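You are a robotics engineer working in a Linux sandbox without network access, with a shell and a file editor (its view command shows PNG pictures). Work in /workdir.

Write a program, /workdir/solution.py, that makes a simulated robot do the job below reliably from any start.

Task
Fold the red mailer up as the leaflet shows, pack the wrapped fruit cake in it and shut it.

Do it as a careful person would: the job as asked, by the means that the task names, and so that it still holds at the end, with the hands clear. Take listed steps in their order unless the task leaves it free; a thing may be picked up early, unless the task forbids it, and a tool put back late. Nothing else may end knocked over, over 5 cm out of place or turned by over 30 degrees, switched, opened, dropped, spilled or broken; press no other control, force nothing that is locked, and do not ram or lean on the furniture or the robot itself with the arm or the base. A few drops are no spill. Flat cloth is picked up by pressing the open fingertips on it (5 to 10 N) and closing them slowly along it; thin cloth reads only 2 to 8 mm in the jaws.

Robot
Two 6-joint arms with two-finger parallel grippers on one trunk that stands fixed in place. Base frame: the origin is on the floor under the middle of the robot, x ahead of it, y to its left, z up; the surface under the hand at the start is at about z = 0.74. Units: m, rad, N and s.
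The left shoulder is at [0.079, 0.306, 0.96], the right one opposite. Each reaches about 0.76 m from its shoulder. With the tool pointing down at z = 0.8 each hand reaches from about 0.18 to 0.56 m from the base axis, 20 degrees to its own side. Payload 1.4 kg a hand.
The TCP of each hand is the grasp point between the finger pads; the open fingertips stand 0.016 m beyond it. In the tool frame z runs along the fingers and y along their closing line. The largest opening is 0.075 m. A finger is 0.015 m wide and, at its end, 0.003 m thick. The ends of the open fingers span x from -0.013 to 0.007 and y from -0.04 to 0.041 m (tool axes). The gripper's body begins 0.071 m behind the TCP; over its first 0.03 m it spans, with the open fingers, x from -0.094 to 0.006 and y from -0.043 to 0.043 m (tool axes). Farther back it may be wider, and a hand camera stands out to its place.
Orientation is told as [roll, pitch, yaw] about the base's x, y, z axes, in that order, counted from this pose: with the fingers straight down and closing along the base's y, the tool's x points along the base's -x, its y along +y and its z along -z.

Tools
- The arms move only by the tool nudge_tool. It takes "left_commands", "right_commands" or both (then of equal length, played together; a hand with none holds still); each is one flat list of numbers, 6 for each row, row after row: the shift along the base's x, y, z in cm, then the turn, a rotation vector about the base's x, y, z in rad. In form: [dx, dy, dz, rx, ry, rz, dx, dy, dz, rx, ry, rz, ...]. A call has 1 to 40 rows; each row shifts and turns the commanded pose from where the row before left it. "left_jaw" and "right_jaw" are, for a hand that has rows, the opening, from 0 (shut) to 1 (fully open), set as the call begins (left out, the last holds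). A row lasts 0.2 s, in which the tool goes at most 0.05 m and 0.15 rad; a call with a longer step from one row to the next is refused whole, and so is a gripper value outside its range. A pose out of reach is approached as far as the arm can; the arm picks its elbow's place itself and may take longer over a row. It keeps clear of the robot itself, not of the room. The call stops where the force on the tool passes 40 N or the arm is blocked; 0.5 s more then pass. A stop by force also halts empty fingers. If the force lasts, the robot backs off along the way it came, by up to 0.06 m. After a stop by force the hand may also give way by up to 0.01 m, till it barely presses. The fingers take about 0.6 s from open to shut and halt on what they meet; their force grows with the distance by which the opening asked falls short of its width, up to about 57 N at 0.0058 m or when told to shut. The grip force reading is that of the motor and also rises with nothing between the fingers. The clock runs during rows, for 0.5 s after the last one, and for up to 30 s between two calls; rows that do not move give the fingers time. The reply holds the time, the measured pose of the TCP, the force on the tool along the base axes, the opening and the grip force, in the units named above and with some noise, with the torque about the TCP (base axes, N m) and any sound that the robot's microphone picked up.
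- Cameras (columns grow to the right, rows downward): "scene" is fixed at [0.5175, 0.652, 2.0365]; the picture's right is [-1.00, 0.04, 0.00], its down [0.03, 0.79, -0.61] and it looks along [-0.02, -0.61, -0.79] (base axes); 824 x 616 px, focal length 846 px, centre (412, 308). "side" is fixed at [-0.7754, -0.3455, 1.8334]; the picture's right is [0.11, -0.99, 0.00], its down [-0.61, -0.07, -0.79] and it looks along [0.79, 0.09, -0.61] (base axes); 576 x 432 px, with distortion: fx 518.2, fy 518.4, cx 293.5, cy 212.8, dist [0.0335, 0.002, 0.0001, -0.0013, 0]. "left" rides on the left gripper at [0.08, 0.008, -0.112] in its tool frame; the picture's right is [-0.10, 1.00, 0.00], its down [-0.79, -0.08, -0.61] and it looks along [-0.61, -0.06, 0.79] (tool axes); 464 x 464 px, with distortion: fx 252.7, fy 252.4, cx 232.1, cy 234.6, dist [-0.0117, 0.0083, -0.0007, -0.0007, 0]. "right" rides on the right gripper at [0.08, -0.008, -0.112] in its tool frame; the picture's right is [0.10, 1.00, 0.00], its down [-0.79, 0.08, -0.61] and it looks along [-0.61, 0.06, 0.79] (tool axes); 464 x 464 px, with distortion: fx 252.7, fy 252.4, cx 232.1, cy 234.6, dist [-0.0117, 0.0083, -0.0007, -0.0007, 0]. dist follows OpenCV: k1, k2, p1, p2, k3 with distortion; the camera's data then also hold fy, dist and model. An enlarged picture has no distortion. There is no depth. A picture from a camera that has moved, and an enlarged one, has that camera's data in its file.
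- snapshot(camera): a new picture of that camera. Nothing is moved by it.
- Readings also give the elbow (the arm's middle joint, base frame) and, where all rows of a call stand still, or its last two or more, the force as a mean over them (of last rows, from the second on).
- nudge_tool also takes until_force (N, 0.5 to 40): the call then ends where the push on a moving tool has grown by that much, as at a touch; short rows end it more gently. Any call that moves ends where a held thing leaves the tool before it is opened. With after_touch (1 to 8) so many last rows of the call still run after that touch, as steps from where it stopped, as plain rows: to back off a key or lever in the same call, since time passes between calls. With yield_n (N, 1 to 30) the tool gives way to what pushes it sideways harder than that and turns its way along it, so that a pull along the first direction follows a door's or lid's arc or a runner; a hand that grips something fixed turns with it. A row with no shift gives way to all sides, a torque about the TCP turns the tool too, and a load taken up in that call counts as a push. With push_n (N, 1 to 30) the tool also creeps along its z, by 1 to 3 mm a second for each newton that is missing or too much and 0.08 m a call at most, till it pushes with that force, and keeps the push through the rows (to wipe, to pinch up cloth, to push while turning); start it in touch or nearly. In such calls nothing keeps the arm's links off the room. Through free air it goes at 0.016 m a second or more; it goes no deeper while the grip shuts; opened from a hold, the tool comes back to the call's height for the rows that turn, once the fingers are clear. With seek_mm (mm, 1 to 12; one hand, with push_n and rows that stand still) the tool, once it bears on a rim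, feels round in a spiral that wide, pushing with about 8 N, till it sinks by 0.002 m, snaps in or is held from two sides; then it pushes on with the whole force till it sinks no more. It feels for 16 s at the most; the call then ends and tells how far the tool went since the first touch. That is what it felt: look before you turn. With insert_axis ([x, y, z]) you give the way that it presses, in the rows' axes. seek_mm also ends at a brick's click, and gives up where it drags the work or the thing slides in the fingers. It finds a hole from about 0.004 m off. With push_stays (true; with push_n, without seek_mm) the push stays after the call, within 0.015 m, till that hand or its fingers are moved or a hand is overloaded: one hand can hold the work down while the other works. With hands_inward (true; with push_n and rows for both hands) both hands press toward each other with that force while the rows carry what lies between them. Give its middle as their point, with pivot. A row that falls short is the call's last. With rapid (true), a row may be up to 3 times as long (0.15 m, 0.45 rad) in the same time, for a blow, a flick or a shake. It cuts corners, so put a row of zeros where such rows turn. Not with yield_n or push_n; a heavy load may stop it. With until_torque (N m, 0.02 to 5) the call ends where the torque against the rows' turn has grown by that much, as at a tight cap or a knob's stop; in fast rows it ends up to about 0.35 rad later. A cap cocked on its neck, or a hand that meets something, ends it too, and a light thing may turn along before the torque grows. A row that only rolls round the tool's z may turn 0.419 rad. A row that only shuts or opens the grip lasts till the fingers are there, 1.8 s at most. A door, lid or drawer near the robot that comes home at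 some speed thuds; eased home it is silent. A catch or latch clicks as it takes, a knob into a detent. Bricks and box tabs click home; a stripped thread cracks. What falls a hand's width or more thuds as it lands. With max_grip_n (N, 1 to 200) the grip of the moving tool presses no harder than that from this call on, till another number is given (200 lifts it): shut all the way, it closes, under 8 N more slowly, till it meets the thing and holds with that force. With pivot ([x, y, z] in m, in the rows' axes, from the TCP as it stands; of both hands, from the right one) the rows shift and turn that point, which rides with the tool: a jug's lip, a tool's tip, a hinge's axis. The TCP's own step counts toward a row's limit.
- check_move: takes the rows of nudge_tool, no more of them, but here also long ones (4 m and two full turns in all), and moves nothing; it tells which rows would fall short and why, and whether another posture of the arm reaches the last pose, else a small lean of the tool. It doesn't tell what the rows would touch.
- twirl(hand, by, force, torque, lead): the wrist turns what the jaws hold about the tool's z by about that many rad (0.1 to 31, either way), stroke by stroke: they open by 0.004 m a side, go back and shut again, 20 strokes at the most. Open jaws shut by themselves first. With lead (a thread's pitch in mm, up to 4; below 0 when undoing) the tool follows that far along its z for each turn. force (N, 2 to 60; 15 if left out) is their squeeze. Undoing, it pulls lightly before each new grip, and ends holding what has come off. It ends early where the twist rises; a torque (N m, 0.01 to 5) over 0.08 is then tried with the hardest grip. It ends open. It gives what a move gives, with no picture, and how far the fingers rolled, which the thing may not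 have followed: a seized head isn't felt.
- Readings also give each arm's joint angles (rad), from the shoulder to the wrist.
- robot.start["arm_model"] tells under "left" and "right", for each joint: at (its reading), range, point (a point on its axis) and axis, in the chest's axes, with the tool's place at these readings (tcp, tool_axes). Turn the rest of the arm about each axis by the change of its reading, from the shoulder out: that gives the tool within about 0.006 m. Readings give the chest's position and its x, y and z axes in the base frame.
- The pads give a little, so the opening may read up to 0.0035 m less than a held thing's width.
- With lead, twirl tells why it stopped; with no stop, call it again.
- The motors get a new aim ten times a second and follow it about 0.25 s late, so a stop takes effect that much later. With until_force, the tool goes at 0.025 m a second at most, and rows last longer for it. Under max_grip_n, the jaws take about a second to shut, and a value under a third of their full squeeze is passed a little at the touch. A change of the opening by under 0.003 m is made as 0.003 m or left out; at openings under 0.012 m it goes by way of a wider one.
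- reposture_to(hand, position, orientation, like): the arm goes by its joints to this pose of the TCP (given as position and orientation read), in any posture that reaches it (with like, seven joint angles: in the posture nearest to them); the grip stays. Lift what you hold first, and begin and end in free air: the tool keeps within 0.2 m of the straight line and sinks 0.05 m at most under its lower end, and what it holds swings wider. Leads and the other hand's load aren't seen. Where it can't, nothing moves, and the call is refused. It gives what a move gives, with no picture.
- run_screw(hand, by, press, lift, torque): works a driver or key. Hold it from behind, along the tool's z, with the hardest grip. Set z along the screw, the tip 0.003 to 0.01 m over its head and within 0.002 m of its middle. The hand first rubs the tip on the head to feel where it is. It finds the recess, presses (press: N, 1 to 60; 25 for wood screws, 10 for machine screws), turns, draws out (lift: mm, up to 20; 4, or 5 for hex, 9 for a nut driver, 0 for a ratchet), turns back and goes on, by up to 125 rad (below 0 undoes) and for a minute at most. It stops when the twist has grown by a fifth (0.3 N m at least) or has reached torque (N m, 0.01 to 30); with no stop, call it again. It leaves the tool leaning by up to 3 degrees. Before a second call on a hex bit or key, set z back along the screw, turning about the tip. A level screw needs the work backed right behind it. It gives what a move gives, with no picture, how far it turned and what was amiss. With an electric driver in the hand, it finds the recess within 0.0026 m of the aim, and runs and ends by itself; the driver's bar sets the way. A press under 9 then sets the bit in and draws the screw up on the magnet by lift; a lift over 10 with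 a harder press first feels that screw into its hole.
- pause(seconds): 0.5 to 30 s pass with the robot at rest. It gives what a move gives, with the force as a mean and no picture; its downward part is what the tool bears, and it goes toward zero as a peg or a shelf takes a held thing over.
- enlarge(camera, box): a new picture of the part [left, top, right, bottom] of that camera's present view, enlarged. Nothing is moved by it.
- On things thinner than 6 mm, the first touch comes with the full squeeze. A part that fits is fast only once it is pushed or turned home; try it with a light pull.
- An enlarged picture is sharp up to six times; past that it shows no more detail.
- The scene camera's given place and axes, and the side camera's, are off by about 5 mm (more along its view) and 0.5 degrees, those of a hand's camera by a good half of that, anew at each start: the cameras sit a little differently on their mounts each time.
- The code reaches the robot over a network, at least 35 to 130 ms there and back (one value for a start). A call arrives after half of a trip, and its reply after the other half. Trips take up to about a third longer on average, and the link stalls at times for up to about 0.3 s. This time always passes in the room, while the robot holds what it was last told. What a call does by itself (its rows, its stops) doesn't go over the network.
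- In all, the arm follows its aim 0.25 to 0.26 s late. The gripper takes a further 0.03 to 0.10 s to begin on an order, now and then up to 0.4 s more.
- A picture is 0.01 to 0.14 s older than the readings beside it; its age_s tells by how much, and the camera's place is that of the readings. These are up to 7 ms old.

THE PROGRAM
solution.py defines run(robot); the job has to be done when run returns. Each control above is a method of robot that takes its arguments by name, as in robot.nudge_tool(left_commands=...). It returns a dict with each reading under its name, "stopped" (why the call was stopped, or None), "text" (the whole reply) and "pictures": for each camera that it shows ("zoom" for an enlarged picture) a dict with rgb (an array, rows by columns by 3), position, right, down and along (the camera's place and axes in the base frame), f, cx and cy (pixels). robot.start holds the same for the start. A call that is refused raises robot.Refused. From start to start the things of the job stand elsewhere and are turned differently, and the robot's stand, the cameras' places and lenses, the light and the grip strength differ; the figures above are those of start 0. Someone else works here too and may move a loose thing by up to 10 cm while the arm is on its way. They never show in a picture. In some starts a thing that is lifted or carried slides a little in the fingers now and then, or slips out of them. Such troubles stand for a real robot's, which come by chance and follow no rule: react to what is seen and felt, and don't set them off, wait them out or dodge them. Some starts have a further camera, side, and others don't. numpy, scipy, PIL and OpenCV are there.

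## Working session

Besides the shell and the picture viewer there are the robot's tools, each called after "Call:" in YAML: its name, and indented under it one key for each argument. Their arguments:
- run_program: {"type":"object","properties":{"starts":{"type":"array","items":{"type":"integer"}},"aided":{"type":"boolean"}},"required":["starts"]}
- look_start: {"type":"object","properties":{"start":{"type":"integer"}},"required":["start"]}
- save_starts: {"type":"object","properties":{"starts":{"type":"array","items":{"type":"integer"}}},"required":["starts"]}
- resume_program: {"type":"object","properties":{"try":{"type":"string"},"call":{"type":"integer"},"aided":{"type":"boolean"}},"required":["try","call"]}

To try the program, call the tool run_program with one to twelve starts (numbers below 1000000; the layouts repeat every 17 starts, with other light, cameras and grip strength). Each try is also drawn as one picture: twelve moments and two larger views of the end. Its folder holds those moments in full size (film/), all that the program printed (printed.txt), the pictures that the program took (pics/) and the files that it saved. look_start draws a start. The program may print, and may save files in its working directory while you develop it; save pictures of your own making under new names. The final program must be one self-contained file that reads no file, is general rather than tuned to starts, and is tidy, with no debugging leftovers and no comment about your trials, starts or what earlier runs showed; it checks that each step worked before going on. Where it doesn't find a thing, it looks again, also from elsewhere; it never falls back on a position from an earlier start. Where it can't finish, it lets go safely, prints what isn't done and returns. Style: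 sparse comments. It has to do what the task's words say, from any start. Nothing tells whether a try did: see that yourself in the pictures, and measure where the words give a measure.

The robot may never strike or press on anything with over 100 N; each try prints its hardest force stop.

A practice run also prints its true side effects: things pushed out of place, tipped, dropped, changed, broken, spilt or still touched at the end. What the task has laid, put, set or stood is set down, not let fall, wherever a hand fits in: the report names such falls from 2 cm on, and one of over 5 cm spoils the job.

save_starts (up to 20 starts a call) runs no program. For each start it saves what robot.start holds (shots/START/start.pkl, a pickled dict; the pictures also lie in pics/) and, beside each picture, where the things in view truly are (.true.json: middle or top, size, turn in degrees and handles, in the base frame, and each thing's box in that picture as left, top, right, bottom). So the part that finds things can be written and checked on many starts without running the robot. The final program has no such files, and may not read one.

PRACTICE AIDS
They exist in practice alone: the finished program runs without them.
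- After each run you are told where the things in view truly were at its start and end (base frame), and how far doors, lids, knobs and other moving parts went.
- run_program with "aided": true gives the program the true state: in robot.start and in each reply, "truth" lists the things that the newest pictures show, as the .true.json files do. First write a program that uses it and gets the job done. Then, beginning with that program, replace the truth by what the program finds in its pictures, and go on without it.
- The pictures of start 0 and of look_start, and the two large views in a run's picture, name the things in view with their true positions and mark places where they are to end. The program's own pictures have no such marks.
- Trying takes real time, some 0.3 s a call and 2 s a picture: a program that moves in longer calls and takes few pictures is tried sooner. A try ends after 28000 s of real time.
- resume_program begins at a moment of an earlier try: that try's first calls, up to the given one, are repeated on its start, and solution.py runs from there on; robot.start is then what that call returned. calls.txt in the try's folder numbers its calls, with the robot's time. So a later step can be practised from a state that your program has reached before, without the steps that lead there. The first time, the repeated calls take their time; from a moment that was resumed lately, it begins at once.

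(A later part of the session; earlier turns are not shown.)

```bash
cd /workdir && cat p1.py p2.py p3.py
```

```text
def spaced(outline, step=7.0):
    corners = np.array(outline, float)
    return np.vstack([np.linspace(a, b, int(np.linalg.norm(b - a) / step) + 1, endpoint=False)
                      for a, b in zip(corners, np.roll(corners, -1, 0))])


def level(points, height):
    return np.c_[points, np.full(len(points), height)]


def clockwise(outline):
    return cv2.contourArea(np.float32(outline), True) < 0


def both_faces(outline):
    """Each face runs clockwise as seen from outside. The card's cut edges are left out: they are not red."""
    points = spaced(outline if clockwise(outline) else outline[::-1])
    return level(points, CARD), level(points[::-1], 0)


FACES = {name: both_faces(panel[3]) for name, panel in PANELS.items()}


def mailer_faces(angles):
    faces = []
    for name, layers in FACES.items():
        R, t = placement(name, angles)
        faces += [layer @ R.T + t for layer in layers]
    return faces


def cake_slice(height, inset):
    x, y, corner = 75 - inset, 27.5 - inset, 4
    return level(spaced(symmetric([(-x, y - corner), (corner - x, y), (x - corner, y), (x, y - corner)]), 4), height)


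CAKE = [cake_slice(*layer) for layer in ((1, 3), (5, 0), (12, 0), (19, 0), (26, 0), (33, 0), (37.5, 4))]


def laid(points, pose):
    """Points of a thing that lies on the table at (x, y, yaw), in the base frame."""
    return points @ turn(Z, pose[2]).T + (pose[0], pose[1], TABLE)


def sample(image, pixels):
    """Bilinear lookup; NaN outside the picture."""
    return ndimage.map_coordinates(image, [pixels[..., 1], pixels[..., 0]], order=1, cval=np.nan)


def shares(rgb):
    return cv2.split(rgb / (rgb.sum(2, keepdims=True) + 20))


def cast(rgb):
    """The tint that camera and light give to the grey table."""
    pixels, tint = rgb[:400:8, ::8].reshape(-1, 3), np.ones(3, np.float32)
    tints = pixels[pixels.sum(1) > 200] / pixels[pixels.sum(1) > 200].mean(1, keepdims=True)
    for width in (0.15, 0.07):
        tint = np.median(np.vstack([tint, tints[np.abs(tints - tint).max(1) < width]]), 0)
    return tint


class View:
    """A hand camera's picture, sorted by colour at twice its size."""

    def __init__(self, picture, arm, opening):
        self.arm, self.joints = arm, arm.joints_of(picture)
        self.focal = 2 * np.array([picture['f'], picture.get('fy', picture['f'])])
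        self.centre = 2 * np.array([picture['cx'], picture['cy']]) + SHIFT
        self.lens = picture.get('dist', [0] * 5)
        self.picture = picture['rgb']
        self.place()
        rgb = self.colours()
        r, g, b = shares(rgb)
        dark = (rgb.max(2) < 90) & (np.abs(r - b) < 0.09) & (r > b - 0.01) & (g < r + 0.02)
        red, self.fingers = r - 2 * g + b > 0.2, self.gripper(opening)
        self.hidden = self.fingers | (cv2.dilate(cv2.erode(np.uint8(dark), None, iterations=3), None, iterations=6) > 0)
        r, g, b = shares(rgb / cast(rgb))
        burnt = rgb[..., :2].min(2) > 235
        cake = (g - b > np.where(burnt, 0.025, 0.06)) & (r - g < 1.3 * (g - b)) & (r - b < 0.26)
        green = cake & (g > r) & ~burnt
        self.masks = {'mailer': red, 'beside': ~red, 'cake': cake, 'green': green, 'cream': cake & ~green | burnt}
        self.fields = {}

    def colours(self):
        return cv2.resize(cv2.GaussianBlur(self.picture.astype(np.float32), (0, 0), 0.6), None, fx=2, fy=2)

    def place(self):
        self.position, self.axes = self.arm.camera(self.joints)

    def project(self, points):
        local = (points - self.position) @ self.axes
        x, y = np.moveaxis(np.clip(local[..., :2] / np.maximum(local[..., 2:], 5), -2, 2), -1, 0)
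        k1, k2, p1, p2, _ = self.lens
        square = x * x + y * y
        gain = 1 + k1 * square + k2 * square ** 2 + 2 * (p1 * y + p2 * x)
        return np.stack([x * gain + p2 * square, y * gain + p1 * square], -1) * self.focal + self.centre

    def vote(self, colour, points):
        """1 for points that fall on a colour, -1 beside it, 0 out of sight."""
        votes = np.pad(np.where(self.hidden, 0, 2 * self.masks[colour].astype(np.int8) - 1), 1)
        pixels = np.clip(self.project(points) + 1.5, 0, len(votes) - 1).astype(int)
        return votes[pixels[..., 1], pixels[..., 0]]

    def draw(self, outlines):
        mask = np.zeros(2 * np.array(self.picture.shape[:2]), np.uint8)
        for pixels in outlines:
            cv2.fillPoly(mask, [np.int32(pixels * 16)], 1, shift=4)
        return mask

    def gripper(self, opening):
        tip, R = self.arm.pose(self.joints)
        finger = np.array([(6, 0, 0), (6, 3, 0), (-6, 3, 0), (-6, 0, 0), (6, 0, -78), (6, 32, -78), (-50, 32, -61), (-95, 0, -63)])
        body = np.array([(x, y, z) for x in (-94, 10) for y in (-72, 72) for z in (-74, -141)])
        parts = [(finger + (0, opening / 2, 0)) * (1, s, 1) for s in SIDES] + [body]
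        hulls = [cv2.convexHull(np.float32(self.project(tip + part @ R.T)))[:, 0] for part in parts]
        return cv2.dilate(self.draw(hulls), None, iterations=16) > 0

    def distance(self, thing):
        """Signed distance to the thing's edge in the picture, NaN where a gripper hides it."""
        if thing not in self.fields:
            inside = cv2.morphologyEx(self.masks[thing].astype(np.uint8), cv2.MORPH_CLOSE, np.ones((7, 7)))
            inside = ndimage.binary_fill_holes(cv2.morphologyEx(inside, cv2.MORPH_OPEN, np.ones((3, 3))))
            hidden = self.hidden if thing == 'mailer' else self.fingers
            away = [cv2.distanceTransform(np.uint8(~part | hidden), cv2.DIST_L2, 5) for part in (inside, ~inside)]
            field = np.clip(np.where(inside, 0.5 - away[1], away[0] - 0.5), -200, 200)
            self.fields = {thing: np.where(hidden, np.nan, cv2.GaussianBlur(field, (0, 0), 1))}
        return self.fields[thing]

    def contour(self, faces):
        """Which points lie on the common silhouette of the faces that are turned to the camera."""
        outlines = [self.project(face) for face in faces]
        shown = np.concatenate([[not clockwise(pixels)] * len(pixels) for pixels in outlines])
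        filled = cv2.morphologyEx(self.draw(p for p in outlines if not clockwise(p)), cv2.MORPH_CLOSE, np.ones((7, 7)))
        return shown & (sample(cv2.erode(filled, None).astype(np.float32), np.vstack(outlines)) < 0.6)

    def mismatch(self, thing, faces):
        """Pixels where the picture and the faces clearly disagree, and pixels where both show the thing."""
        field, drawn = self.distance(thing), self.draw([self.project(face) for face in faces])
        near, core = cv2.dilate(drawn, None, iterations=40) > 0, cv2.erode(drawn, None, iterations=6) > 0
        extra = near & (cv2.dilate(drawn, None, iterations=6) == 0) & (field < -3)
        return extra.sum() + (core & (field > 5)).sum(), (core & (field < 0)).sum()


def fit(views, thing, shape, guess, spread, scales=(24, 16, 10, 6, 4, 3, 2, 1.5, 1.5)):
    """Moves a shape's parameters until its silhouettes lie on the thing's edges; also tells how many points do."""
    x, spread = np.array(guess, float), np.array(spread, float)
    for scale in scales:
        faces = shape(x)
        rims = [view.contour(faces) for view in views]

        def errors(values):
            points = np.vstack(shape(values))
            return np.concatenate([sample(v.distance(thing), v.project(points[rim])) for v, rim in zip(views, rims)])

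        for _ in range(2):
            error = errors(x)
            slopes = np.array([(errors(x + 0.02 * step) - error) / 0.02 for step in np.diag(spread)]).T
            seen = np.isfinite(slopes).all(1)
            error, slopes = error[seen], slopes[seen]
            weighted = slopes.T / (scale ** 2 + error ** 2) / 8
            x -= spread * np.linalg.solve(weighted @ slopes + np.eye(len(x)), weighted @ error + (x - guess) / spread)
    return x, int((np.abs(error) < 3).sum()), len(error)


BLANK = mailer_faces({})
AROUND_BLANK = symmetric([(-150, 60), (-150, 130), (-115, 190), (-85, 215), (-40, 265), (40, 265), (85, 215), (125, 185),
                          (200, 175), (255, 130), (315, 100), (325, 30)])


def dots(faces):
    """Some points well inside the faces."""
    return np.vstack([0.7 * face[::8] + 0.3 * face.mean(0) for face in faces[::2]])


BLANK_PATTERN = [('mailer', dots(BLANK)), ('beside', level(spaced(AROUND_BLANK, 40), 0))]


def search(views, pattern, centre, reach, steps):
    """The pose around a centre at which the points of a pattern best fall on their colours, and its score."""
    xs, ys, yaws = (c + np.arange(-r, r + 1, s) for c, r, s in zip(centre, reach, steps))
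    spots = level(np.stack(np.meshgrid(xs, ys), -1).reshape(-1, 2), TABLE)
    found = []
    for yaw in yaws:
        scores = np.min([sum(view.vote(colour, spots[:, None] + points @ turn(Z, yaw).T).mean(1) for view in views)
                         for colour, points in pattern], 0)
        found.append((scores.max(), (*spots[scores.argmax(), :2], yaw)))
    score, pose = max(found)
    return np.array(pose, float), score


def sight_blank(view, pose):
    """Where the camera truly stands in the frame of the flat card, or None."""
    def placed(x):
        return turn(Z, pose[2]) @ rot(np.radians(x[3:])), np.r_[pose[:2], TABLE] + x[:3]

    def shape(x):
        R, t = placed(x)
        return [face @ R.T + t for face in BLANK]

    x, good, count = fit([view], 'mailer', shape, np.zeros(6), [25, 25, 15, 4, 4, 4])
    wrong, right = view.mismatch('mailer', shape(x))
    sight_blank.info = good, count, wrong, right
    if good < max(100, 0.7 * count) or wrong > 0.02 * right:
        return None
    R, t = placed(x)
    return (view.position - t) @ R, R.T @ view.axes


def fingertip_pixels(view):
    """Where the ends of the open fingers should show."""
    tip, R = view.arm.pose(view.joints)
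    return view.project(tip + np.array([(5.5, s * 39, 0) for s in SIDES]) @ R.T)


def find_fingertips(views, half=44):
    """Where they do show: the topmost points that stay dark in all pictures."""
    bright = np.max([view.colours().max(2) for view in views], 0)
    tips = []
    for u, v in fingertip_pixels(views[0]).astype(int) - half:
        window = bright[v:v + 2 * half, u:u + 2 * half]
        labels = ndimage.label(window < np.percentile(window, [3, 50]).mean())[0]
        rows, columns = np.nonzero(labels == np.bincount(labels[-1], labels[-1] > 0).argmax())
        top = rows < rows.min() + 6
        tips.append((u + columns[top].mean(), v + rows[top].mean() - 3.5))
    return np.array(tips)


def calibrate(arms, sightings, fingertips, poses):
    """Fits the arms' errors and the card's poses to the sightings and to the fingertips' pixels."""
    count = 2 * len(ARM_ERRORS)

    def errors(x, tolerance):
        for arm, values in zip(arms, x[:count].reshape(2, -1)):
            arm.correct(values)
        found = []
        for view, place, axes, index in sightings:
            pose, ray = x[count:].reshape(-1, 3)[index], axes @ (0, -0.39, 0.92)
            sight = -ray * place[2] / ray[2]
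            view.place()
            R = view.axes @ axes.T
            found.append(np.r_[(view.position + R @ sight * (0.992 + view.arm.depth) - laid(place + sight, pose)) / 1.1,
                               np.degrees(rotvec(R @ turn(Z, -pose[2]))) / 0.25])
        for view, pixels in fingertips:
            view.place()
            found.append((fingertip_pixels(view) - pixels).ravel() / 1.2)
        return np.concatenate([x[:count]] + [e / (1 + e @ e / 30) ** tolerance for e in found])

    x = np.concatenate([arm.errors for arm in arms] + list(poses))
    for tolerance in (0.25, 0.5):
        x = least_squares(errors, x, ftol=1e-3, max_nfev=20, args=(tolerance,)).x
    calibrate.left = errors(x, 0)[count:]
    return x[count:].reshape(-1, 3)


CELL = 4.0
CORNER = np.array([120, -700])
MAP = np.stack(np.meshgrid(np.arange(CORNER[0], 1000, CELL), np.arange(CORNER[1], 700, CELL), TABLE, indexing='ij'), -1)[:, :, 0]


def table_votes(views, pose, cake):
    """For each cell of MAP, how many pictures show the table there and how many show something else."""
    yes, no = np.zeros((2, *MAP.shape[:2]))
    ring = laid(level(spaced(AROUND_BLANK), 0), pose)
    for view in views:
        rgb = view.colours()
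        r, g, b = shares(rgb)
        hidden = view.hidden | (cv2.dilate(view.draw([view.project(laid(face, cake)) for face in CAKE]), None, iterations=12) > 0)
        traits = [np.where(hidden, np.nan, trait) for trait in ((r - b) / 0.045, (2 * g - r - b) / 0.05, np.log(rgb.sum(2) + 20) / 1.1)]
        usual = np.array([sample(trait, view.project(ring)) for trait in traits])
        if np.isfinite(usual[0]).mean() < 0.3:
            continue
        pixels = view.project(MAP)
        odd = np.max([np.abs(sample(trait, pixels) - mean) for trait, mean in zip(traits, np.nanpercentile(usual, 40, 1))], 0)
        yes += odd < 1
        no += odd > 1
    return yes, no


def placed(points, poses):
    """Points (x, y) of a thing at many poses at once."""
    poses, points = np.atleast_2d(poses), np.array(points, float)
    spots = (poses[:, :1] + 1j * poses[:, 1:2]) + np.exp(1j * np.radians(poses[:, 2:])) * (points[:, 0] + 1j * points[:, 1])
    return np.stack([spots.real, spots.imag], -1)


def grid(*ranges):
    return np.stack(np.meshgrid(*[np.arange(*r, dtype=float) for r in ranges]), -1).reshape(-1, len(ranges))


def area(outlines):
    mask = np.zeros(MAP.shape[:2], np.uint8)
    for outline in outlines:
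        cv2.fillPoly(mask, [np.int32((outline - CORNER)[:, ::-1] / CELL + 0.5)], 1)
    return mask > 0


def clearance(mask):
    """A function that tells how far points lie outside the masked cells."""
    field = (ndimage.distance_transform_edt(~mask) - ndimage.distance_transform_edt(mask)) * CELL
    return lambda points: ndimage.map_coordinates(field, np.moveaxis(points - CORNER, -1, 0) / CELL, order=1, mode='nearest')


def short(values, wanted):
    return np.maximum(wanted - values, 0)


OUTLINE = spaced(symmetric([(-124, 105), (-106, 161), (-63, 171), (-56, 238), (56, 238), (63, 171), (177, 150), (218, 150),
                            (244, 95), (299, 85)]), 50)
CAKE_OUTLINE = symmetric([(-75, 28), (0, 28), (75, 28)])
ELBOW_ROOM = symmetric([(-150, 310), (-80, 365), (0, 385), (90, 385), (160, 350)])
LOW_HANDS = spaced(symmetric([(-150, 200), (-50, 325), (20, 325), (40, 265), (160, 280), (160, 200), (120, 140)]), 50)
TRAY = symmetric([(-65, 112), (70, 150)])
PLACES = grid((350, 435, 3), (-159, 110, 3), (-30, 31, 2))


class Room:
    """The table's near edge, the things that stand about, and the best places to work between them."""

    def __init__(self, yes, no, pose, cake):
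        known = clearance(area([*placed(OUTLINE, pose), *placed(CAKE_OUTLINE, cake)]))(MAP[..., :2])
        table = ndimage.binary_opening((yes > 0.5 * no) & (known > 6), iterations=2)
        other = (yes <= 0.5 * no) & (no > 0) & (known > 14)
        self.find_edge(table & (MAP[..., 0] > 180), other)
        self.clear = clearance(ndimage.binary_opening(other & (self.depth(MAP[..., :2]) > 10), iterations=3))
        self.home = PLACES[self.work_cost(PLACES).argmin()]
        self.near = LEFT if self.home[1] > -30 else RIGHT
        self.costs = {'edge': self.edge_cost, 'flat': self.work_cost, 'work': self.work_cost, 'pack': self.pack_cost}
        self.goals = {stage: PLACES[cost(PLACES).argmin()] for stage, cost in self.costs.items()}

    def find_edge(self, table, other):
        """The line with most of the table's border on it and no table before it."""
        inside, border, found = MAP[table, :2], MAP[table & ndimage.binary_dilation(other), :2], []
        for angle in np.arange(-60, 60, 0.5):
            along = np.sort(inside @ heading(angle)[:2])
            depths = border @ heading(angle)[:2]
            for offset in np.arange(along[0], along[len(along) // 100], 2):
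                near = np.abs(depths - offset) < 4
                found.append((near.sum() - np.searchsorted(along, offset - 6) / 3, angle, depths[near].mean() - 2 if near.any() else offset))
        _, self.angle, self.offset = max(found)
        self.edge = LEFT if self.angle < 0 else RIGHT

    def depth(self, points):
        """How far points lie inside the table's edge."""
        return points @ heading(self.angle)[:2] - self.offset

    def crowding(self, points, poses, wanted=25):
        return (short(self.clear(placed(points, poses)), wanted) ** 2).sum(1) / 150

    def edge_cost(self, poses):
        """A corner of the front wall has to jut over the table's edge."""
        corner = placed([(-124, self.edge * 78)], poses)[:, 0]
        misses = ((self.depth(corner) + 29) / 5, (corner[:, 0] - 298) / 12, (poses[:, 2] - 0.6 * self.angle) / 5, poses[:, 1] / 150)
        return np.square(misses).sum(0) + self.crowding(OUTLINE, poses)

    def work_cost(self, poses):
        """The arms need room and an easy reach, and the table has to bear the floor."""
        x, y, yaw = poses.T
        jutting = short(self.depth(placed([(-61, self.edge * 108)], poses)[:, 0]), 0)
        misses = (x - 392) / 14, yaw / 4, short(-np.abs(y), -45) / 30, y / 100, jutting / 5
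        return np.square(misses).sum(0) + self.crowding([*ELBOW_ROOM, (250, self.edge * 290), (300, 90), (300, -90)], poses)

    def pack_cost(self, poses):
        """The cake's way round the lid has to stay over the table, since it may slip."""
        points = [(x, self.edge * y) for x, y in ((40, 245), (-15, 205), (-61, 108), (-61, -108))]
        misses = np.c_[(poses - self.home) / (20, 20, 10), short(self.depth(placed(points, poses)), (45, 45, 0, 0)) / 5]
        return np.square(misses).sum(1) + self.crowding(points + TRAY, poses, 70)

    def suits(self, stage, pose, spare):
        goal = self.goals[stage]
        now, best = self.costs[stage](np.array([pose, goal]))
        return now < best + spare or stage != 'edge' and (np.abs(pose - goal) < (12, 12, 3)).all()

    def route(self, start, goal):
        """Poses from start to goal that keep the card away from the things around."""
        shares = np.linspace(0, 1, int(np.abs((goal - start) * (1, 1, 3)).max() / 25) + 2)[:, None]
        routes = [(start + shares * (goal - start) + np.sin(np.pi * shares) * (*bow, 0), bow) for bow in grid(*[(-60, 61, 15)] * 2)]
        return min(routes, key=lambda way: self.crowding(OUTLINE, way[0]).mean() + way[1] @ way[1] / 1000)[0]

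    def needed(self, pose, stages):
        """Clearance from the ground that card and hands sweep on their way through these stages."""
        swept = []
        for stage, goal in stages.items():
            swept += [*placed({'work': LOW_HANDS, 'pack': TRAY}.get(stage, OUTLINE), self.route(pose, goal))]
            pose = goal
        return clearance(area(swept))

    def parking(self, cake, needed, later, shoulders):
        """The hand that is to pack the cake, and a pose for it out of the way that points at its shoulder."""
        spots, found = grid((440, 720, 8), (-450, 500, 8)), []
        for side, shoulder in shoulders.items():
            reach = (spots - shoulder[:2]) @ (1, 1j)
            poses = np.c_[spots, np.degrees(np.angle(reach))]
            now, then, edge = ((short(room(placed(CAKE_OUTLINE, poses)), 32) ** 2).sum(1) / 100 for room in (needed, later, self.depth))
            boom = ((placed([(-165, 0)], poses)[:, 0] - self.home[:2]) * (1, side) - (115, 190)).max(1)
            misses = (short(600, np.abs(reach)) / 22, short(632, np.abs(reach)), short(boom, 0) / 12,
                      short(side * (spots[:, 1] - self.home[1]), 60), short(needed(placed(CAKE_OUTLINE, poses)).min(1), 22) / 2)
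            cost = (now + np.minimum(then, 7) + edge + np.square(misses).sum(0) + np.linalg.norm(spots - cake[:2], axis=1) / 100
                    + self.crowding(CAKE_OUTLINE + symmetric([(-150, 40), (0, 70)]), poses, 40)
                    + self.crowding([(20, side * 350), (150, side * 350)], self.home) + short(side * cake[1], -40) / 15)
            found.append((cost.min(), side, poses[cost.argmin()]))
        return min(found)[1:]
```

```bash
cd /workdir && cat f2.py p4.py
```

```text
def ready(side, wide=False):
    """A pose clear of the mailer at every stage, from which the camera sees it."""
    if wide:
        return at(side, 25, 215, 275), hand(side, 90, 40, 112)
    return at(side, 25, 178, 275), hand(side, 90, 26, 120)


def before(side):
    """A pose from which the camera sees the mailer from the robot's side."""
    return at(side, -60, 150, 200), hand(side, 165, 14, 150)


def behind(side):
    """A pose from which the camera sees the front ears against the table."""
    return at(side, 115, 195, 275), hand(side, 62, 32, 125)


def stand_aside(rig, side):
    point, R = at(side, 370, 380, TABLE + 310), hand(side, 180, 25, 180)
    rig.go(side, ((point - rig.origin) @ rig.axes, rig.axes.T @ R))


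BOOM, SHELF = np.array([100, 0, -127]), 205
DRAG_SPOTS = symmetric([(0, 75), (0, 140), (0, 208), (93, 70), (93, 133), (184, 0.1), (184, 70), (195, 120)])


def drag_hold(rig, side, track):
    """Tool axes with which a fingertip can follow a track, or None. It trails, since tip first it would dig in."""
    way = unit(track[-1] - track[0] + 0.01 * X)
    for lean in (0, 14, 28, 38):
        R = turn(np.cross(Z, way), 12) @ hand(side, 150, lean, 150)
        if R[:, 2] @ way < 0.08 and (track + R @ BOOM)[:, 0].min() > SHELF and rig.reaches(side, *((point, R) for point in track)):
            return R
    return None


def drag(rig, room, route):
    """Slides the flat card along as much of a route as two fingertips far apart can follow."""
    rig.set_frame(BASE)
    for count in range(len(route), 1, -1):
        tracks = [level(track, CARD) for track in placed(DRAG_SPOTS, route[:count]).swapaxes(0, 1)
                  if room.depth(track).min() > 25 and room.clear(track).min() > 95 and track[:, 0].min() > 305]
        left, right = ([(track, R) for track in tracks if (R := drag_hold(rig, s, track)) is not None] for s in SIDES)
        pairs = [(a, b) for a in left for b in right if (a[0] - b[0])[:, 1].min() > 170]
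        if pairs:
            break
    else:
        raise Trouble('the fingers find no hold on the flat mailer')
    holds = dict(zip(SIDES, max(pairs, key=lambda pair: np.linalg.norm(pair[0][0][0] - pair[1][0][0]))))
    rig.move({s: [(track[0] + 170 * Z, R), (track[0] + 50 * Z, R)] for s, (track, R) in holds.items()}, jaws=0)
    for s, (track, R) in holds.items():
        press(rig, s, track[0], R, 12)
    rig.move({s: [(np.r_[point[:2], rig.aim[s][0][2]], R, 5.5 * unit(way) - 12 * Z) for point, way in zip(track[1:], np.diff(track, axis=0))]
              for s, (track, R) in holds.items()}, step=15, hold=2, tag='dragged')
    rig.move({s: [(point, R, -8 * Z), (point + 8 * Z, R), (point + 170 * Z, R)] for s, (point, R, _) in rig.aim.items()})
    return route[count - 1]


def moved(point, R, pose, start):
    """A hand's pose in the frame of a thing at its start, once it has gone with the thing to another pose."""
    spin = turn(Z, pose[2] - start[2])
    return np.r_[(pose - start)[:2], 0] @ turn(Z, start[2]) + spin @ point, spin @ R


def carry(rig, route):
    """Slides the mailer along a route by its standing front wall."""
    side = LEFT if route[:, 1].mean() > -10 else RIGHT
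    stand_aside(rig, -side)
    grip, R = take_front(rig, side, 40, 10)
    rig.go(side, *[moved(grip, R, pose, route[0]) for pose in route[1:]], step=15, hold=2, tag='carried')
    point, R, _ = rig.aim[side]
    rig.go(side, (point + np.clip(point - rig.tip(side)[0], -10, 10) * (1, 1, 0), R), hold=1, tag='made up')
    let_go(rig, side)
    return route[-1]


CAKE_GRASPS = [(along * heading(end) + 20 * Z, hand(LEFT, end, lean, end))
               for along, lean in ((0, 26), (0, 36), (0, 44), (22, 44)) for end in (0, 180)]
CAKE_WEIGHT = 3.5 * Z


def over(grasp, height):
    point, R = grasp
    return point + height * (Z - R[:, 2] * (0.5, 0.5, 0)), R


def grasps(sides, poses):
    """Ways to the cake, in its frame: a hand, and a path that begins where the camera has a last look."""
    return [(side, [over(pose, 45), pose]) for side in sides for pose in poses]


def bearings(rig):
    """For each hand, the nearer first: the quadrant of its shoulder in the cake's frame, the way to it, and a pose to look from."""
    for side in sorted(SIDES, key=lambda s: np.linalg.norm(rig.arms[s].points[0] - rig.origin)):
        shoulder = (rig.arms[side].points[0] - rig.origin) @ rig.axes * (1, 1, 0)
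        signs = np.r_[np.sign(shoulder[:2]), 1]
        toward, back = unit(shoulder - signs * (50, 0, 0)), max(np.linalg.norm(shoulder) - 615, 70)
        yield side, signs, toward, (back * toward + (55 + back / 3) * Z, leaning(toward, 38))


def leaning(toward, lean):
    azimuth = np.degrees(np.arctan2(toward[1], toward[0]))
    return hand(LEFT, azimuth, lean, azimuth)


def draws(rig):
    """Ways to grip a far cake by its near end and to draw it nearer."""
    for along, lean in ((45, 44), (50, 50), (58, 55)):
        for side, signs, toward, looking in bearings(rig):
            point, R = signs * (along, 0, lean / 2), leaning(signs * X, lean)
            lifted = [(point + way * toward + 9 * Z, R, CAKE_WEIGHT / 2) for way in (8, 80)]
            yield side, [looking, (point, R), *lifted, (point + 80 * toward + 2 * Z, R)]


def draw_cake(rig, side, path):
    rig.go(side, over(path[0], 35))
    grip_cake(rig, side, path[0])
    rig.go(side, *path[1:], step=8, hold=1, carrying=True, tag='drawn')
    leave_cake(rig, side)


def rakes(rig):
    """Ways for the shut fingers to rake the cake's near end round; at full stretch they only just hook its far edge."""
    for along, across, lean in RAKES:
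        for side, signs, toward, looking in bearings(rig):
            start, R = signs * (along, -across, 31), leaning(toward, lean)
            yield side, [looking, (start + 22 * Z + 4 * toward, R), (start, R), (start + signs * (0, 8, 0), R, -2 * Z),
                         (start + signs * (-8, 80, 0), R, -2 * Z)]


def shoves(rig):
    """Ways for the shut fingers to shove the end of a crosswise cake round, until it can be raked."""
    for lean in (46, 55):
        for side, signs, toward, looking in bearings(rig):
            points = signs * [(100, 10, 36), (98, 7, 0), (78, 7, 0), (58, 28, 0), (30, 50, 0), (42, 66, 4)] + (lean - 28) * Z
            if abs(toward[1]) > 0.6:
                yield side, [looking, *((point, leaning(toward, lean)) for point in points)]


def rake_cake(rig, side, path):
    rig.go(side, over(path[0], 20), jaws=0)
    rig.go(side, *path, step=8, hold=1, tag='raked')
    rig.go(side, (path[-1][0] + 20 * Z, None), over(path[-1][:2], 110))


RAKES = (42, 45, 45), (50, 45, 50), (56, 43, 55), (60, 39, 58), (62, 36, 60)
FETCHES = (draws, draw_cake), (rakes, rake_cake), (shoves, rake_cake)


def grip_cake(rig, side, grasp):
    rig.go(side, grasp, step=15, hold=1)
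    rig.grip(side, 0, 5, hold=8)
    if not 30 < rig.opening(side) < 66:
        raise Trouble('the cake is not in the fingers')


def leave_cake(rig, side, opening=JAWS):
    rig.grip(side, opening, hold=3)
    rig.go(side, over(rig.aim[side][:2], 90), tag='left cake')


def shift_cake(rig, side, grasp, cake, goal):
    """Carries the gripped cake just over the table toward a goal, or as near to it as the arm can."""
    change, pulls = goal - cake, np.outer(range(0, 101, 10), np.r_[unit(rig.arms[side].points[0, :2] - goal[:2]), 0])

    def within_reach(pose):
        return next((near for near in pose + pulls if rig.reaches(side, over(moved(*grasp, near, cake), 12))), None)

    ways = []
    for angle in (change[2] + 90) % 180 - 90 + np.array([0, 180, -180]):
        poses = (within_reach(cake + share * np.r_[change[:2], angle]) for share in np.linspace(0, 1, 13)[1:])
        ways.append([cake, *takewhile(lambda pose: pose is not None, poses)])
    way = max(ways, key=lambda poses: len(poses) - np.linalg.norm((poses[-1] - goal)[:2]) / 50)
    path = [moved(*grasp, pose, cake) for pose in way]
    rig.go(side, *[(point + 12 * Z, R, CAKE_WEIGHT) for point, R in path], step=15, carrying=True, tag='shifted')
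    rig.go(side, path[-1], step=5, hold=1, carrying=True)
    leave_cake(rig, side)
    return way[-1]


def lay_cake(rig, side):
    """Carries the gripped cake round the lid, over the side wall and down on the mailer's floor."""
    grip, R, _ = rig.aim[side]
    down = turn(Y, -15) @ hand(side, 90, np.degrees(np.arccos(-R[2, 2])))
    spot, out = np.array([0, 0, CARD + 27]), max(side * grip[1], 250)
    way = [(grip + 15 * Z, R), (at(side, max(grip[0] - 60, 100), out, 35), R), (at(side, 40, 245, 35), R),
           (at(side, -15, 205, 112), turn(Z, side * 12) @ down), (spot + (-14, 0, 84), down)]
    rig.go(side, *[(*pose, CAKE_WEIGHT) for pose in way], step=22, hold=1, carrying=True, tag='over')
    rig.go(side, (spot + (-3, 0, 20), down, CAKE_WEIGHT), step=15, carrying=True, tag='in')
    rig.go(side, (spot, down), step=6, hold=1, carrying=True, tag='down')
    rig.grip(side, 64, hold=3)
    rig.go(side, (spot + (-16, 0, 110), down), tag='out')


def cake_dots(xs):
    return np.array([(x, y, 37) for x in xs for y in (-16, -5, 5, 16)], float)


CAKE_PATTERN = [('cream', cake_dots((-60, -45))), ('green', cake_dots((-13, 13))), ('cream', cake_dots((45, 60)))]
ROCKED = {'floor': 30, 'back': 30}


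def aligned(pose, other):
    """The cake's pose with its ends named as in another."""
    return np.r_[pose[:2], other[2] + (pose[2] - other[2] + 90) % 180 - 90]


def find_cake(views, centre, reach):
    """The pose of the cake on the table within reach of a centre, or None; near views count most."""
    def shape(x):
        return [laid(face, x) for face in CAKE]

    found = []
    for view in views:
        guess, score = search([view], CAKE_PATTERN, centre, (*reach, 90), (11, 11, 15))
        if score > 0.3:
            pose, good, count = fit([view], 'cake', shape, guess, (15, 15, 10))
            wrong, right = view.mismatch('cake', shape(pose))
            if count > 45 and (good > 0.6 * count or wrong < 0.15 * right):
                found.append((right, pose))
    if not found:
        return None
    best = max(found, key=lambda one: one[0])[1]
    weights, poses = zip(*((weight, aligned(pose, best)) for weight, pose in found if np.linalg.norm((pose - best)[:2]) < 40))
    return np.average(poses, 0, weights)


def fit_mailer(views, pose, angles, loose):
    """The mailer's pose and folds nearest to a guess, after the share of its pixels that they do not explain."""
    def shape(x):
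        return [laid(face, x) for face in mailer_faces(dict(zip(PANELS, x[3:])))]

    spread = [10, 10, 5, *(20 if name in loose else 0.01 if name == 'floor' else 3 for name in PANELS)]
    x = fit(views, 'mailer', shape, [*pose, *(angles[name] for name in PANELS)], spread)[0]
    wrong, right = np.sum([view.mismatch('mailer', shape(x)) for view in views], 0)
    found = dict(zip(PANELS, x[3:]))
    return wrong / (wrong + right + 1), x[:3], {**found, 'back': max(found['back'], found['floor'])}


def find_mailer(views, pose, angles, outcome, reach=130):
    """Fits the folds that a step should have left, unless others fit clearly better; searches if none do."""
    def better(found, start, guess, loose):
        if found[0] < 0.001:
            return found
        rival = fit_mailer(views, start, guess, loose)
        return rival if rival[0] < 0.9 * found[0] - 0.001 else found

    def fitted(start):
        found = fit_mailer(views, start, {**angles, **outcome}, outcome)
        if outcome:
            found = better(found, start, angles, outcome)
        if angles['back'] < 50 < angles['front']:
            found = better(found, start, {**angles, **ROCKED}, [*outcome, *ROCKED])
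        return better(found, *found[1:], ['front', 'back', 'lid', 'flap'])

    angles = {**angles, 'floor': 0}
    found = fitted(pose)
    if found[0] > 0.03:
        pattern = [('mailer', dots(mailer_faces({**angles, **outcome})))]
        found = min(found, fitted(search(views, pattern, pose, (reach, reach, 40), (13, 13, 8))[0]), key=lambda one: one[0])
    return found


OVERVIEW = [{LEFT: ((390, 300, 320), (195, 30, 195)), RIGHT: ((360, -170, 320), (180, 22, 180))},
            {LEFT: ((360, 130, 320), (180, 22, 180)), RIGHT: ((410, -220, 320), (170, 38, 170))}]
AROUND = {LEFT: [(199, 25, 149), (111, 35, 111), (89, 35, 159), (67, 35, 137)],
          RIGHT: [(177, 22, 177), (199, 35, 129), (243, 35, 173), (89, 35, 159)]}
CLOSE = [((0, 190, 150), (170, 8, 90)), ((-10, 70, 120), (180, 24, 180)), ((-30, 30, 150), (90, 0, 90)), ((-20, 90, 130), (90, 28, 100)),
         ((-20, 20, 170), (235, 14, 130)), ((50, 110, 150), (215, 42, 115)), ((110, 90, 130), (150, 35, 125))]


class Eyes:
    """Takes the hand cameras' pictures, and calibrates the arms on the flat card."""

    def __init__(self, robot, rig):
        self.robot, self.rig = robot, rig
        self.views, self.sightings, self.fingertips, self.poses = [], [], [], []

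    def view(self, side):
        picture = self.robot.snapshot(camera=NAME[side])['pictures'][NAME[side]]
        return View(picture, self.rig.arms[side], self.rig.opening(side))

    def views_from(self, poses):
        self.rig.move({side: [pose] for side, pose in poses.items()}, hold=2)
        for side in poses:
            self.rig.trim(side)
        return [self.view(side) for side in poses]

    def sight(self, views):
        """Calibrates anew with these pictures of the flat card, and tells how many showed it well."""
        pose, before = self.poses[-1], len(self.sightings)
        for view in views:
            found = sight_blank(view, pose) or sight_blank(view, search([view], BLANK_PATTERN, pose, (150, 150, 16), (15, 15, 4))[0])
            self.sightings += [(view, *found, len(self.poses) - 1)] if found else []
        self.poses = list(calibrate(list(self.rig.arms.values()), self.sightings, self.fingertips, self.poses))
        for view in self.views:
            view.place()
        self.rig.aim_here()
        return len(self.sightings) - before

    def facing(self, side, target, R, height=295):
        """A pose over the free middle of the table from which the camera has the target in its open field."""
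        eye, sight = R @ self.rig.arms[side].eye, R @ (-0.24, 0, 0.97)
        x, y, _ = np.r_[target[:2], 0] + sight * (height + eye[2]) / sight[2] - eye
        return at(side, np.clip(x, 300, 450), np.clip(side * y, -110, 260), height), R

    def circle(self, target):
        """Pictures of a spot on the table from all around."""
        rig, views = self.rig, []
        rig.set_frame(BASE)
        for side in SIDES[::-1]:
            stand_aside(rig, -side)
            for axes in AROUND[side]:
                pose = self.facing(side, target, hand(side, *axes))
                views += self.views_from({side: pose}) if rig.reaches(side, pose) else []
        return views

    def overview(self):
        self.rig.set_frame(BASE)
        return [view for poses in OVERVIEW for view in self.views_from({s: (point, hand(s, *axes)) for s, (point, axes) in poses.items()})]

    def spot_blank(self, views):
        guesses = [(*search([view], BLANK_PATTERN, (450, 0, 0), (250, 400, 180), (25, 25, 8)), view) for view in views]
        return next(([pose] for pose, _, view in sorted(guesses, key=lambda guess: -guess[1]) if sight_blank(view, pose)), [])

    def survey(self):
        """Looks over the table and finds the flat card."""
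        rig = self.rig
        self.views = [View(self.robot.start['pictures'][NAME[s]], rig.arms[s], rig.opening(s)) for s in SIDES]
        rig.move({s: [((max(rig.aim[s][0][0], 345), rig.aim[s][0][1], 315), hand(s, 180, 24, 180))] for s in SIDES}, jaws=JAWS)
        self.views += self.overview()
        self.poses = self.spot_blank(self.views) or self.spot_blank(self.circle((400, -100)))
        if not self.poses:
            raise Trouble('the flat mailer was not found')
        self.sight(self.views)
        self.views += self.circle(laid(50 * X, self.poses[0]))
        for arm in rig.arms.values():
            own = [view for view in self.views if view.arm is arm]
            self.fingertips.append((own[0], find_fingertips(own)))
        self.sight([view for view in self.views if all(view is not old[0] for old in self.sightings)])

    def study(self, pose, home):
        """Calibrates on the flat card in the postures that the work will need."""
        rig = self.rig
        rig.set_frame(home)
        views = self.views_from({s: ready(s) for s in SIDES})
        for side in SIDES:
            rig.go(-side, ready(-side, True))
            for point, axes in CLOSE:
                views += self.views_from({side: (at(side, *point), hand(side, *axes))})
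            rig.go(side, ready(side, True))
        self.poses.append(pose)
        if self.sight(views) < len(views) / 2:
            raise Trouble('the flat mailer was not seen well enough')
```

```bash
cd /workdir && cat j1.py
```

```text
LOST = 0.3


class Job:
    """Takes the leaflet's steps in their order, and looks after each whether it worked."""

    def __init__(self, robot):
        self.rig = Hands(robot, robot.start)
        self.eyes = Eyes(robot, self.rig)
        self.pose = self.cake = self.first_cake = self.room = self.views = None
        self.packed = False

    def withdraw(self):
        """Brings the hands to their ready poses, first the one that is farther over."""
        rig = self.rig
        rig.set_frame(np.clip(self.pose, (375, -130, -8), (430, 95, 8)))
        for side in sorted(SIDES, key=lambda s: s * rig.aim[s][0][1]):
            rig.go(side, ready(side, self.packed))
        return self.eyes.views_from({s: ready(s, self.packed) for s in SIDES})

    def back_off(self):
        """Frees both hands after a mishap."""
        rig = self.rig
        for side in SIDES:
            if rig.opening(side) > 0.5:
                with suppress(Trouble):
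                    rig.grip(side, min(rig.opening(side) + 20, JAWS))
        for side in sorted(SIDES, key=lambda s: -rig.aim[s][0][2]):
            if rig.aim[side][0][2] < 200:
                with suppress(Trouble):
                    point, R, _ = rig.aim[side]
                    rig.go(side, (point - 50 * R[:, 2] + 10 * Z, R), step=15)
                with suppress(Trouble):
                    point = rig.aim[side][0]
                    rig.go(side, (np.r_[point[:2], max(point[2], 130)], None), step=15, hold=3)

    def look(self, outcome={}):
        """Finds the mailer and its folds anew, and makes its frame that of the hands."""
        rig, views = self.rig, self.withdraw()
        for pose in (behind, before):
            views += self.eyes.views_from({s: pose(s) for s in SIDES})
            rig.move({s: [ready(s, self.packed)] for s in SIDES})
        doubt, pose, angles = find_mailer(views, self.pose, rig.angles, outcome)
        if doubt > LOST:
            doubt, pose, angles = find_mailer(self.eyes.overview(), self.pose, rig.angles, outcome, 260)
            self.withdraw()
        if doubt > LOST:
            raise Trouble('the mailer was lost from sight')
        self.pose, rig.angles, self.views = pose, angles, views
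        seen = None if self.packed else find_cake(views, self.cake, (120, 120))
        if seen is not None and np.linalg.norm((seen - self.cake)[:2]) > 15:
            self.cake = seen
        rig.set_frame(self.pose)

    def look_for_cake(self, views):
        for pictures in (lambda: views, self.eyes.overview, lambda: self.eyes.circle((620, 50))):
            seen = find_cake(pictures(), (550, 0, 0), (300, 500))
            if seen is not None:
                self.cake = seen
                return
        raise Trouble('the cake was not found')

    def holds_cake(self):
        """Whether the last look showed the cake lying along the mailer's floor."""
        seen = find_cake(self.views, self.pose + (0, 0, 90), (33, 33))
        self.cake = self.cake if seen is None else seen
        corners = (level(placed(CAKE_OUTLINE, self.cake)[0] - self.pose[:2], 0) @ turn(Z, self.pose[2]))[:, :2]
        return bool((np.abs(corners) < (68, 108)).all())

    def map_room(self):
        things = self.eyes.poses[0], self.first_cake
        self.room = Room(*table_votes(self.eyes.views, *things), *things)

    def reach_cake(self, ways):
        """Comes over the cake until it is seen to lie still; tells the first hand and way that are in reach, or None."""
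        rig, sides = self.rig, SIDES
        for attempt in range(6):
            rig.set_frame(self.cake)
            side, path = next(((s, path) for s, path in ways() if s in sides and rig.reaches(s, *path)), (None, None))
            if not side:
                if attempt:
                    rig.go(sides[0], over(rig.aim[sides[0]][:2], 70))
                return None
            if not attempt:
                stand_aside(rig, -side)
                rig.go(side, over(path[0], 85), jaws=JAWS)
            sides, seen = [side], find_cake(self.eyes.views_from({side: path[0]}), self.cake, (110, 110))
            if seen is None:
                rig.go(side, over(path[0], 85))
                self.look_for_cake(self.withdraw())
                raise Trouble('the cake was not where it had been')
            seen = aligned(seen, self.cake)
            still, self.cake = np.abs(seen - self.cake).max() < 4, seen
            if still:
                rig.set_frame(self.cake)
                return side, path[1:]
        raise Trouble('the cake does not lie still')

    def park_cake(self, needed, later):
        rig = self.rig
        packer, goal = self.room.parking(self.cake, needed, later, {s: rig.arms[s].points[0] for s in SIDES})
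        if found := self.reach_cake(lambda: grasps((packer, -packer), CAKE_GRASPS[2:])):
            side, (grasp,) = found
            grip_cake(rig, side, grasp)
            self.cake = shift_cake(rig, side, grasp, self.cake, goal)
            return
        for ways, fetch in FETCHES:
            if found := self.reach_cake(lambda: ways(rig)):
                fetch(rig, *found)
                return self.look_for_cake(self.withdraw())
        raise Trouble('the cake lies out of reach')

    def packer(self, pose):
        return LEFT if (self.cake - pose) @ heading(pose[2] + 90) > 0 else RIGHT

    def packing_grasps(self, pose):
        return grasps([self.packer(pose)], CAKE_GRASPS[:4])

    def pack_cake(self):
        rig = self.rig
        found = self.reach_cake(lambda: self.packing_grasps(self.pose))
        if not found:
            tray = self.room.needed(self.pose, {'pack': self.pose})
            return self.park_cake(tray, tray)
        side, (grasp,) = found
        grip_cake(rig, side, grasp)
        rig.set_frame(self.pose)
        lay_cake(rig, side)

    def succeeds(self, action, *arguments):
        try:
            action(*arguments)
            return True
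        except Trouble as trouble:
            print(f'Trying again: {trouble}')
            self.back_off()
            return False

    def try_to(self, action, *arguments, outcome={}):
        self.succeeds(action, *arguments)
        if not any(self.succeeds(self.look, outcome) for _ in range(3)):
            raise Trouble('the mailer could not be seen')

    def in_the_way(self, needed, margin):
        return not self.packed and needed(placed(CAKE_OUTLINE, self.cake)).min() < margin

    def slide(self, goal):
        route = self.room.route(self.pose, goal)
        self.pose = carry(self.rig, route) if self.rig.angles['front'] > 60 else drag(self.rig, self.room, route)

    def ground(self, stage):
        """Clearance from the ground that is needed for a stage, and from that needed later on."""
        room, stages = self.room, ['edge', 'flat'] if stage == 'edge' else [stage]
        return room.needed(self.pose, {name: room.goals[name] for name in stages}), room.needed(room.home, {'work': room.home})

    def arrange(self, stage):
        """Gets the cake out of the way and the mailer to where the stage needs it."""
        room, margin = self.room, 12
        for attempt in range(12):
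            if room.suits(stage, self.pose, max(5, 2 * attempt - 3)) and not self.in_the_way(room.needed(self.pose, {stage: self.pose}), margin):
                return
            needed, later = self.ground(stage)
            if self.in_the_way(needed, margin):
                self.try_to(self.park_cake, needed, later)
                margin -= 3
            else:
                self.try_to(self.slide, room.goals[stage])
        raise Trouble('the mailer and the cake could not be put in place')

    def fetch_cake(self):
        """Brings a far cake within reach while no lid stands before it."""
        for _ in range(5):
            self.rig.set_frame(self.cake)
            if any(self.rig.reaches(side, *path) for side, path in self.packing_grasps(self.room.home)):
                return
            self.try_to(self.park_cake, *self.ground('edge'))

    def fold(self, what, stage, least, outcome, action, *arguments, spare=0):
        """Repeats an action until its folds are seen to stand; after the last try they may lack the spare degrees."""
        def lack():
            return max(angle - self.rig.angles[name] for name, angle in least.items())

        for _ in range(4):
            if lack() <= 0:
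                return
            if stage:
                self.arrange(stage)
            self.try_to(action, self.rig, *arguments, outcome=outcome)
        if lack() > spare:
            raise Trouble(f'{what} would not stay folded')

    def set_out(self):
        eyes = self.eyes
        eyes.survey()
        self.pose = eyes.poses[0]
        self.look_for_cake(eyes.views)
        self.first_cake = self.cake
        self.map_room()
        self.withdraw()
        self.arrange('edge')
        self.fetch_cake()
        eyes.study(self.pose, self.room.home)
        self.pose = eyes.poses[-1]
        self.map_room()
        self.look()

    def raise_ends(self):
        edge = self.room.edge
        self.fold('the front wall', 'edge', {'front': 72}, {'front': 84, ('front ear', LEFT): -5, ('front ear', RIGHT): -5}, fold_front_wall, edge, 156)
        self.fold('the back wall', 'flat', {'back': 22}, {'back': 31, 'front': 78}, break_back_crease, self.room.near)
        self.fold('the back wall', None, {'back': 85}, {'back': 88, ('back ear', LEFT): -13, ('back ear', RIGHT): -13}, crease_back_wall, edge, 150, spare=10)
        self.fold('the front wall', None, {'front': 62}, {'front': 84}, fold_front_wall, edge, 156)

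    def turn_in_ears(self):
        for wall in ('back', 'front'):
            for side in SIDES:
                ear = f'{wall} ear', side
                self.fold('an ear', 'work', {ear: 60}, {ear: 87, wall: 72}, fold_ear, side, wall, self.room.edge, 160 if wall == 'back' else 155)

    def lock_sides(self):
        sides = self.room.edge, -self.room.edge
        for side in sides:
            self.fold('a side wall', 'work', {('outer', side): 22}, {('outer', side): 33, 'front': 83}, crease_side, side)
        for side in sides:
            locked = {('outer', side): 90, ('rim', side): 81, ('inner', side): 98, ('front ear', side): 90, ('back ear', side): 90, 'front': 89, 'back': 89}
            self.fold('a side wall', 'work', {('outer', side): 82}, locked, roll_side, side)

    def pack(self):
        for _ in range(7):
            if self.packer(self.pose) == self.room.edge:
                self.arrange('pack')
            self.try_to(self.pack_cake)
            self.packed = self.holds_cake()
            if self.packed:
                return
        raise Trouble('the cake could not be packed')

    def shut(self):
        side = self.room.near
        for s in SIDES:
            self.fold('a lid wing', 'work', {('wing', s): 80}, {('wing', s): 90}, fold_wing, s, 152, spare=10)
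        self.fold('the tuck flap', 'work', {'flap': 50}, {'flap': 62, 'lid': -4}, crease_flap, side, 114)
        self.fold('the lid', None, {'lid': 35}, {'lid': 50}, crease_lid, side)
        self.fold('the lid', None, {'lid': 85, 'flap': 80}, {'lid': 90, 'flap': 90}, tuck_flap, side)


def run(robot):
    job = Job(robot)
    steps = [('finding the mailer and the cake', job.set_out), ('raising the front and back wall', job.raise_ends),
             ('turning in the ears', job.turn_in_ears), ('locking the side walls', job.lock_sides),
             ('packing the cake', job.pack), ('shutting the lid', job.shut)]
    try:
        while steps:
            steps[0][1]()
            steps.pop(0)
        print('The cake is packed and the mailer is shut.')
    except (Trouble, robot.Refused) as trouble:
        job.back_off()
        print(f'Stopped, as {trouble}. Not done: {", ".join(name for name, _ in steps)}.')
```

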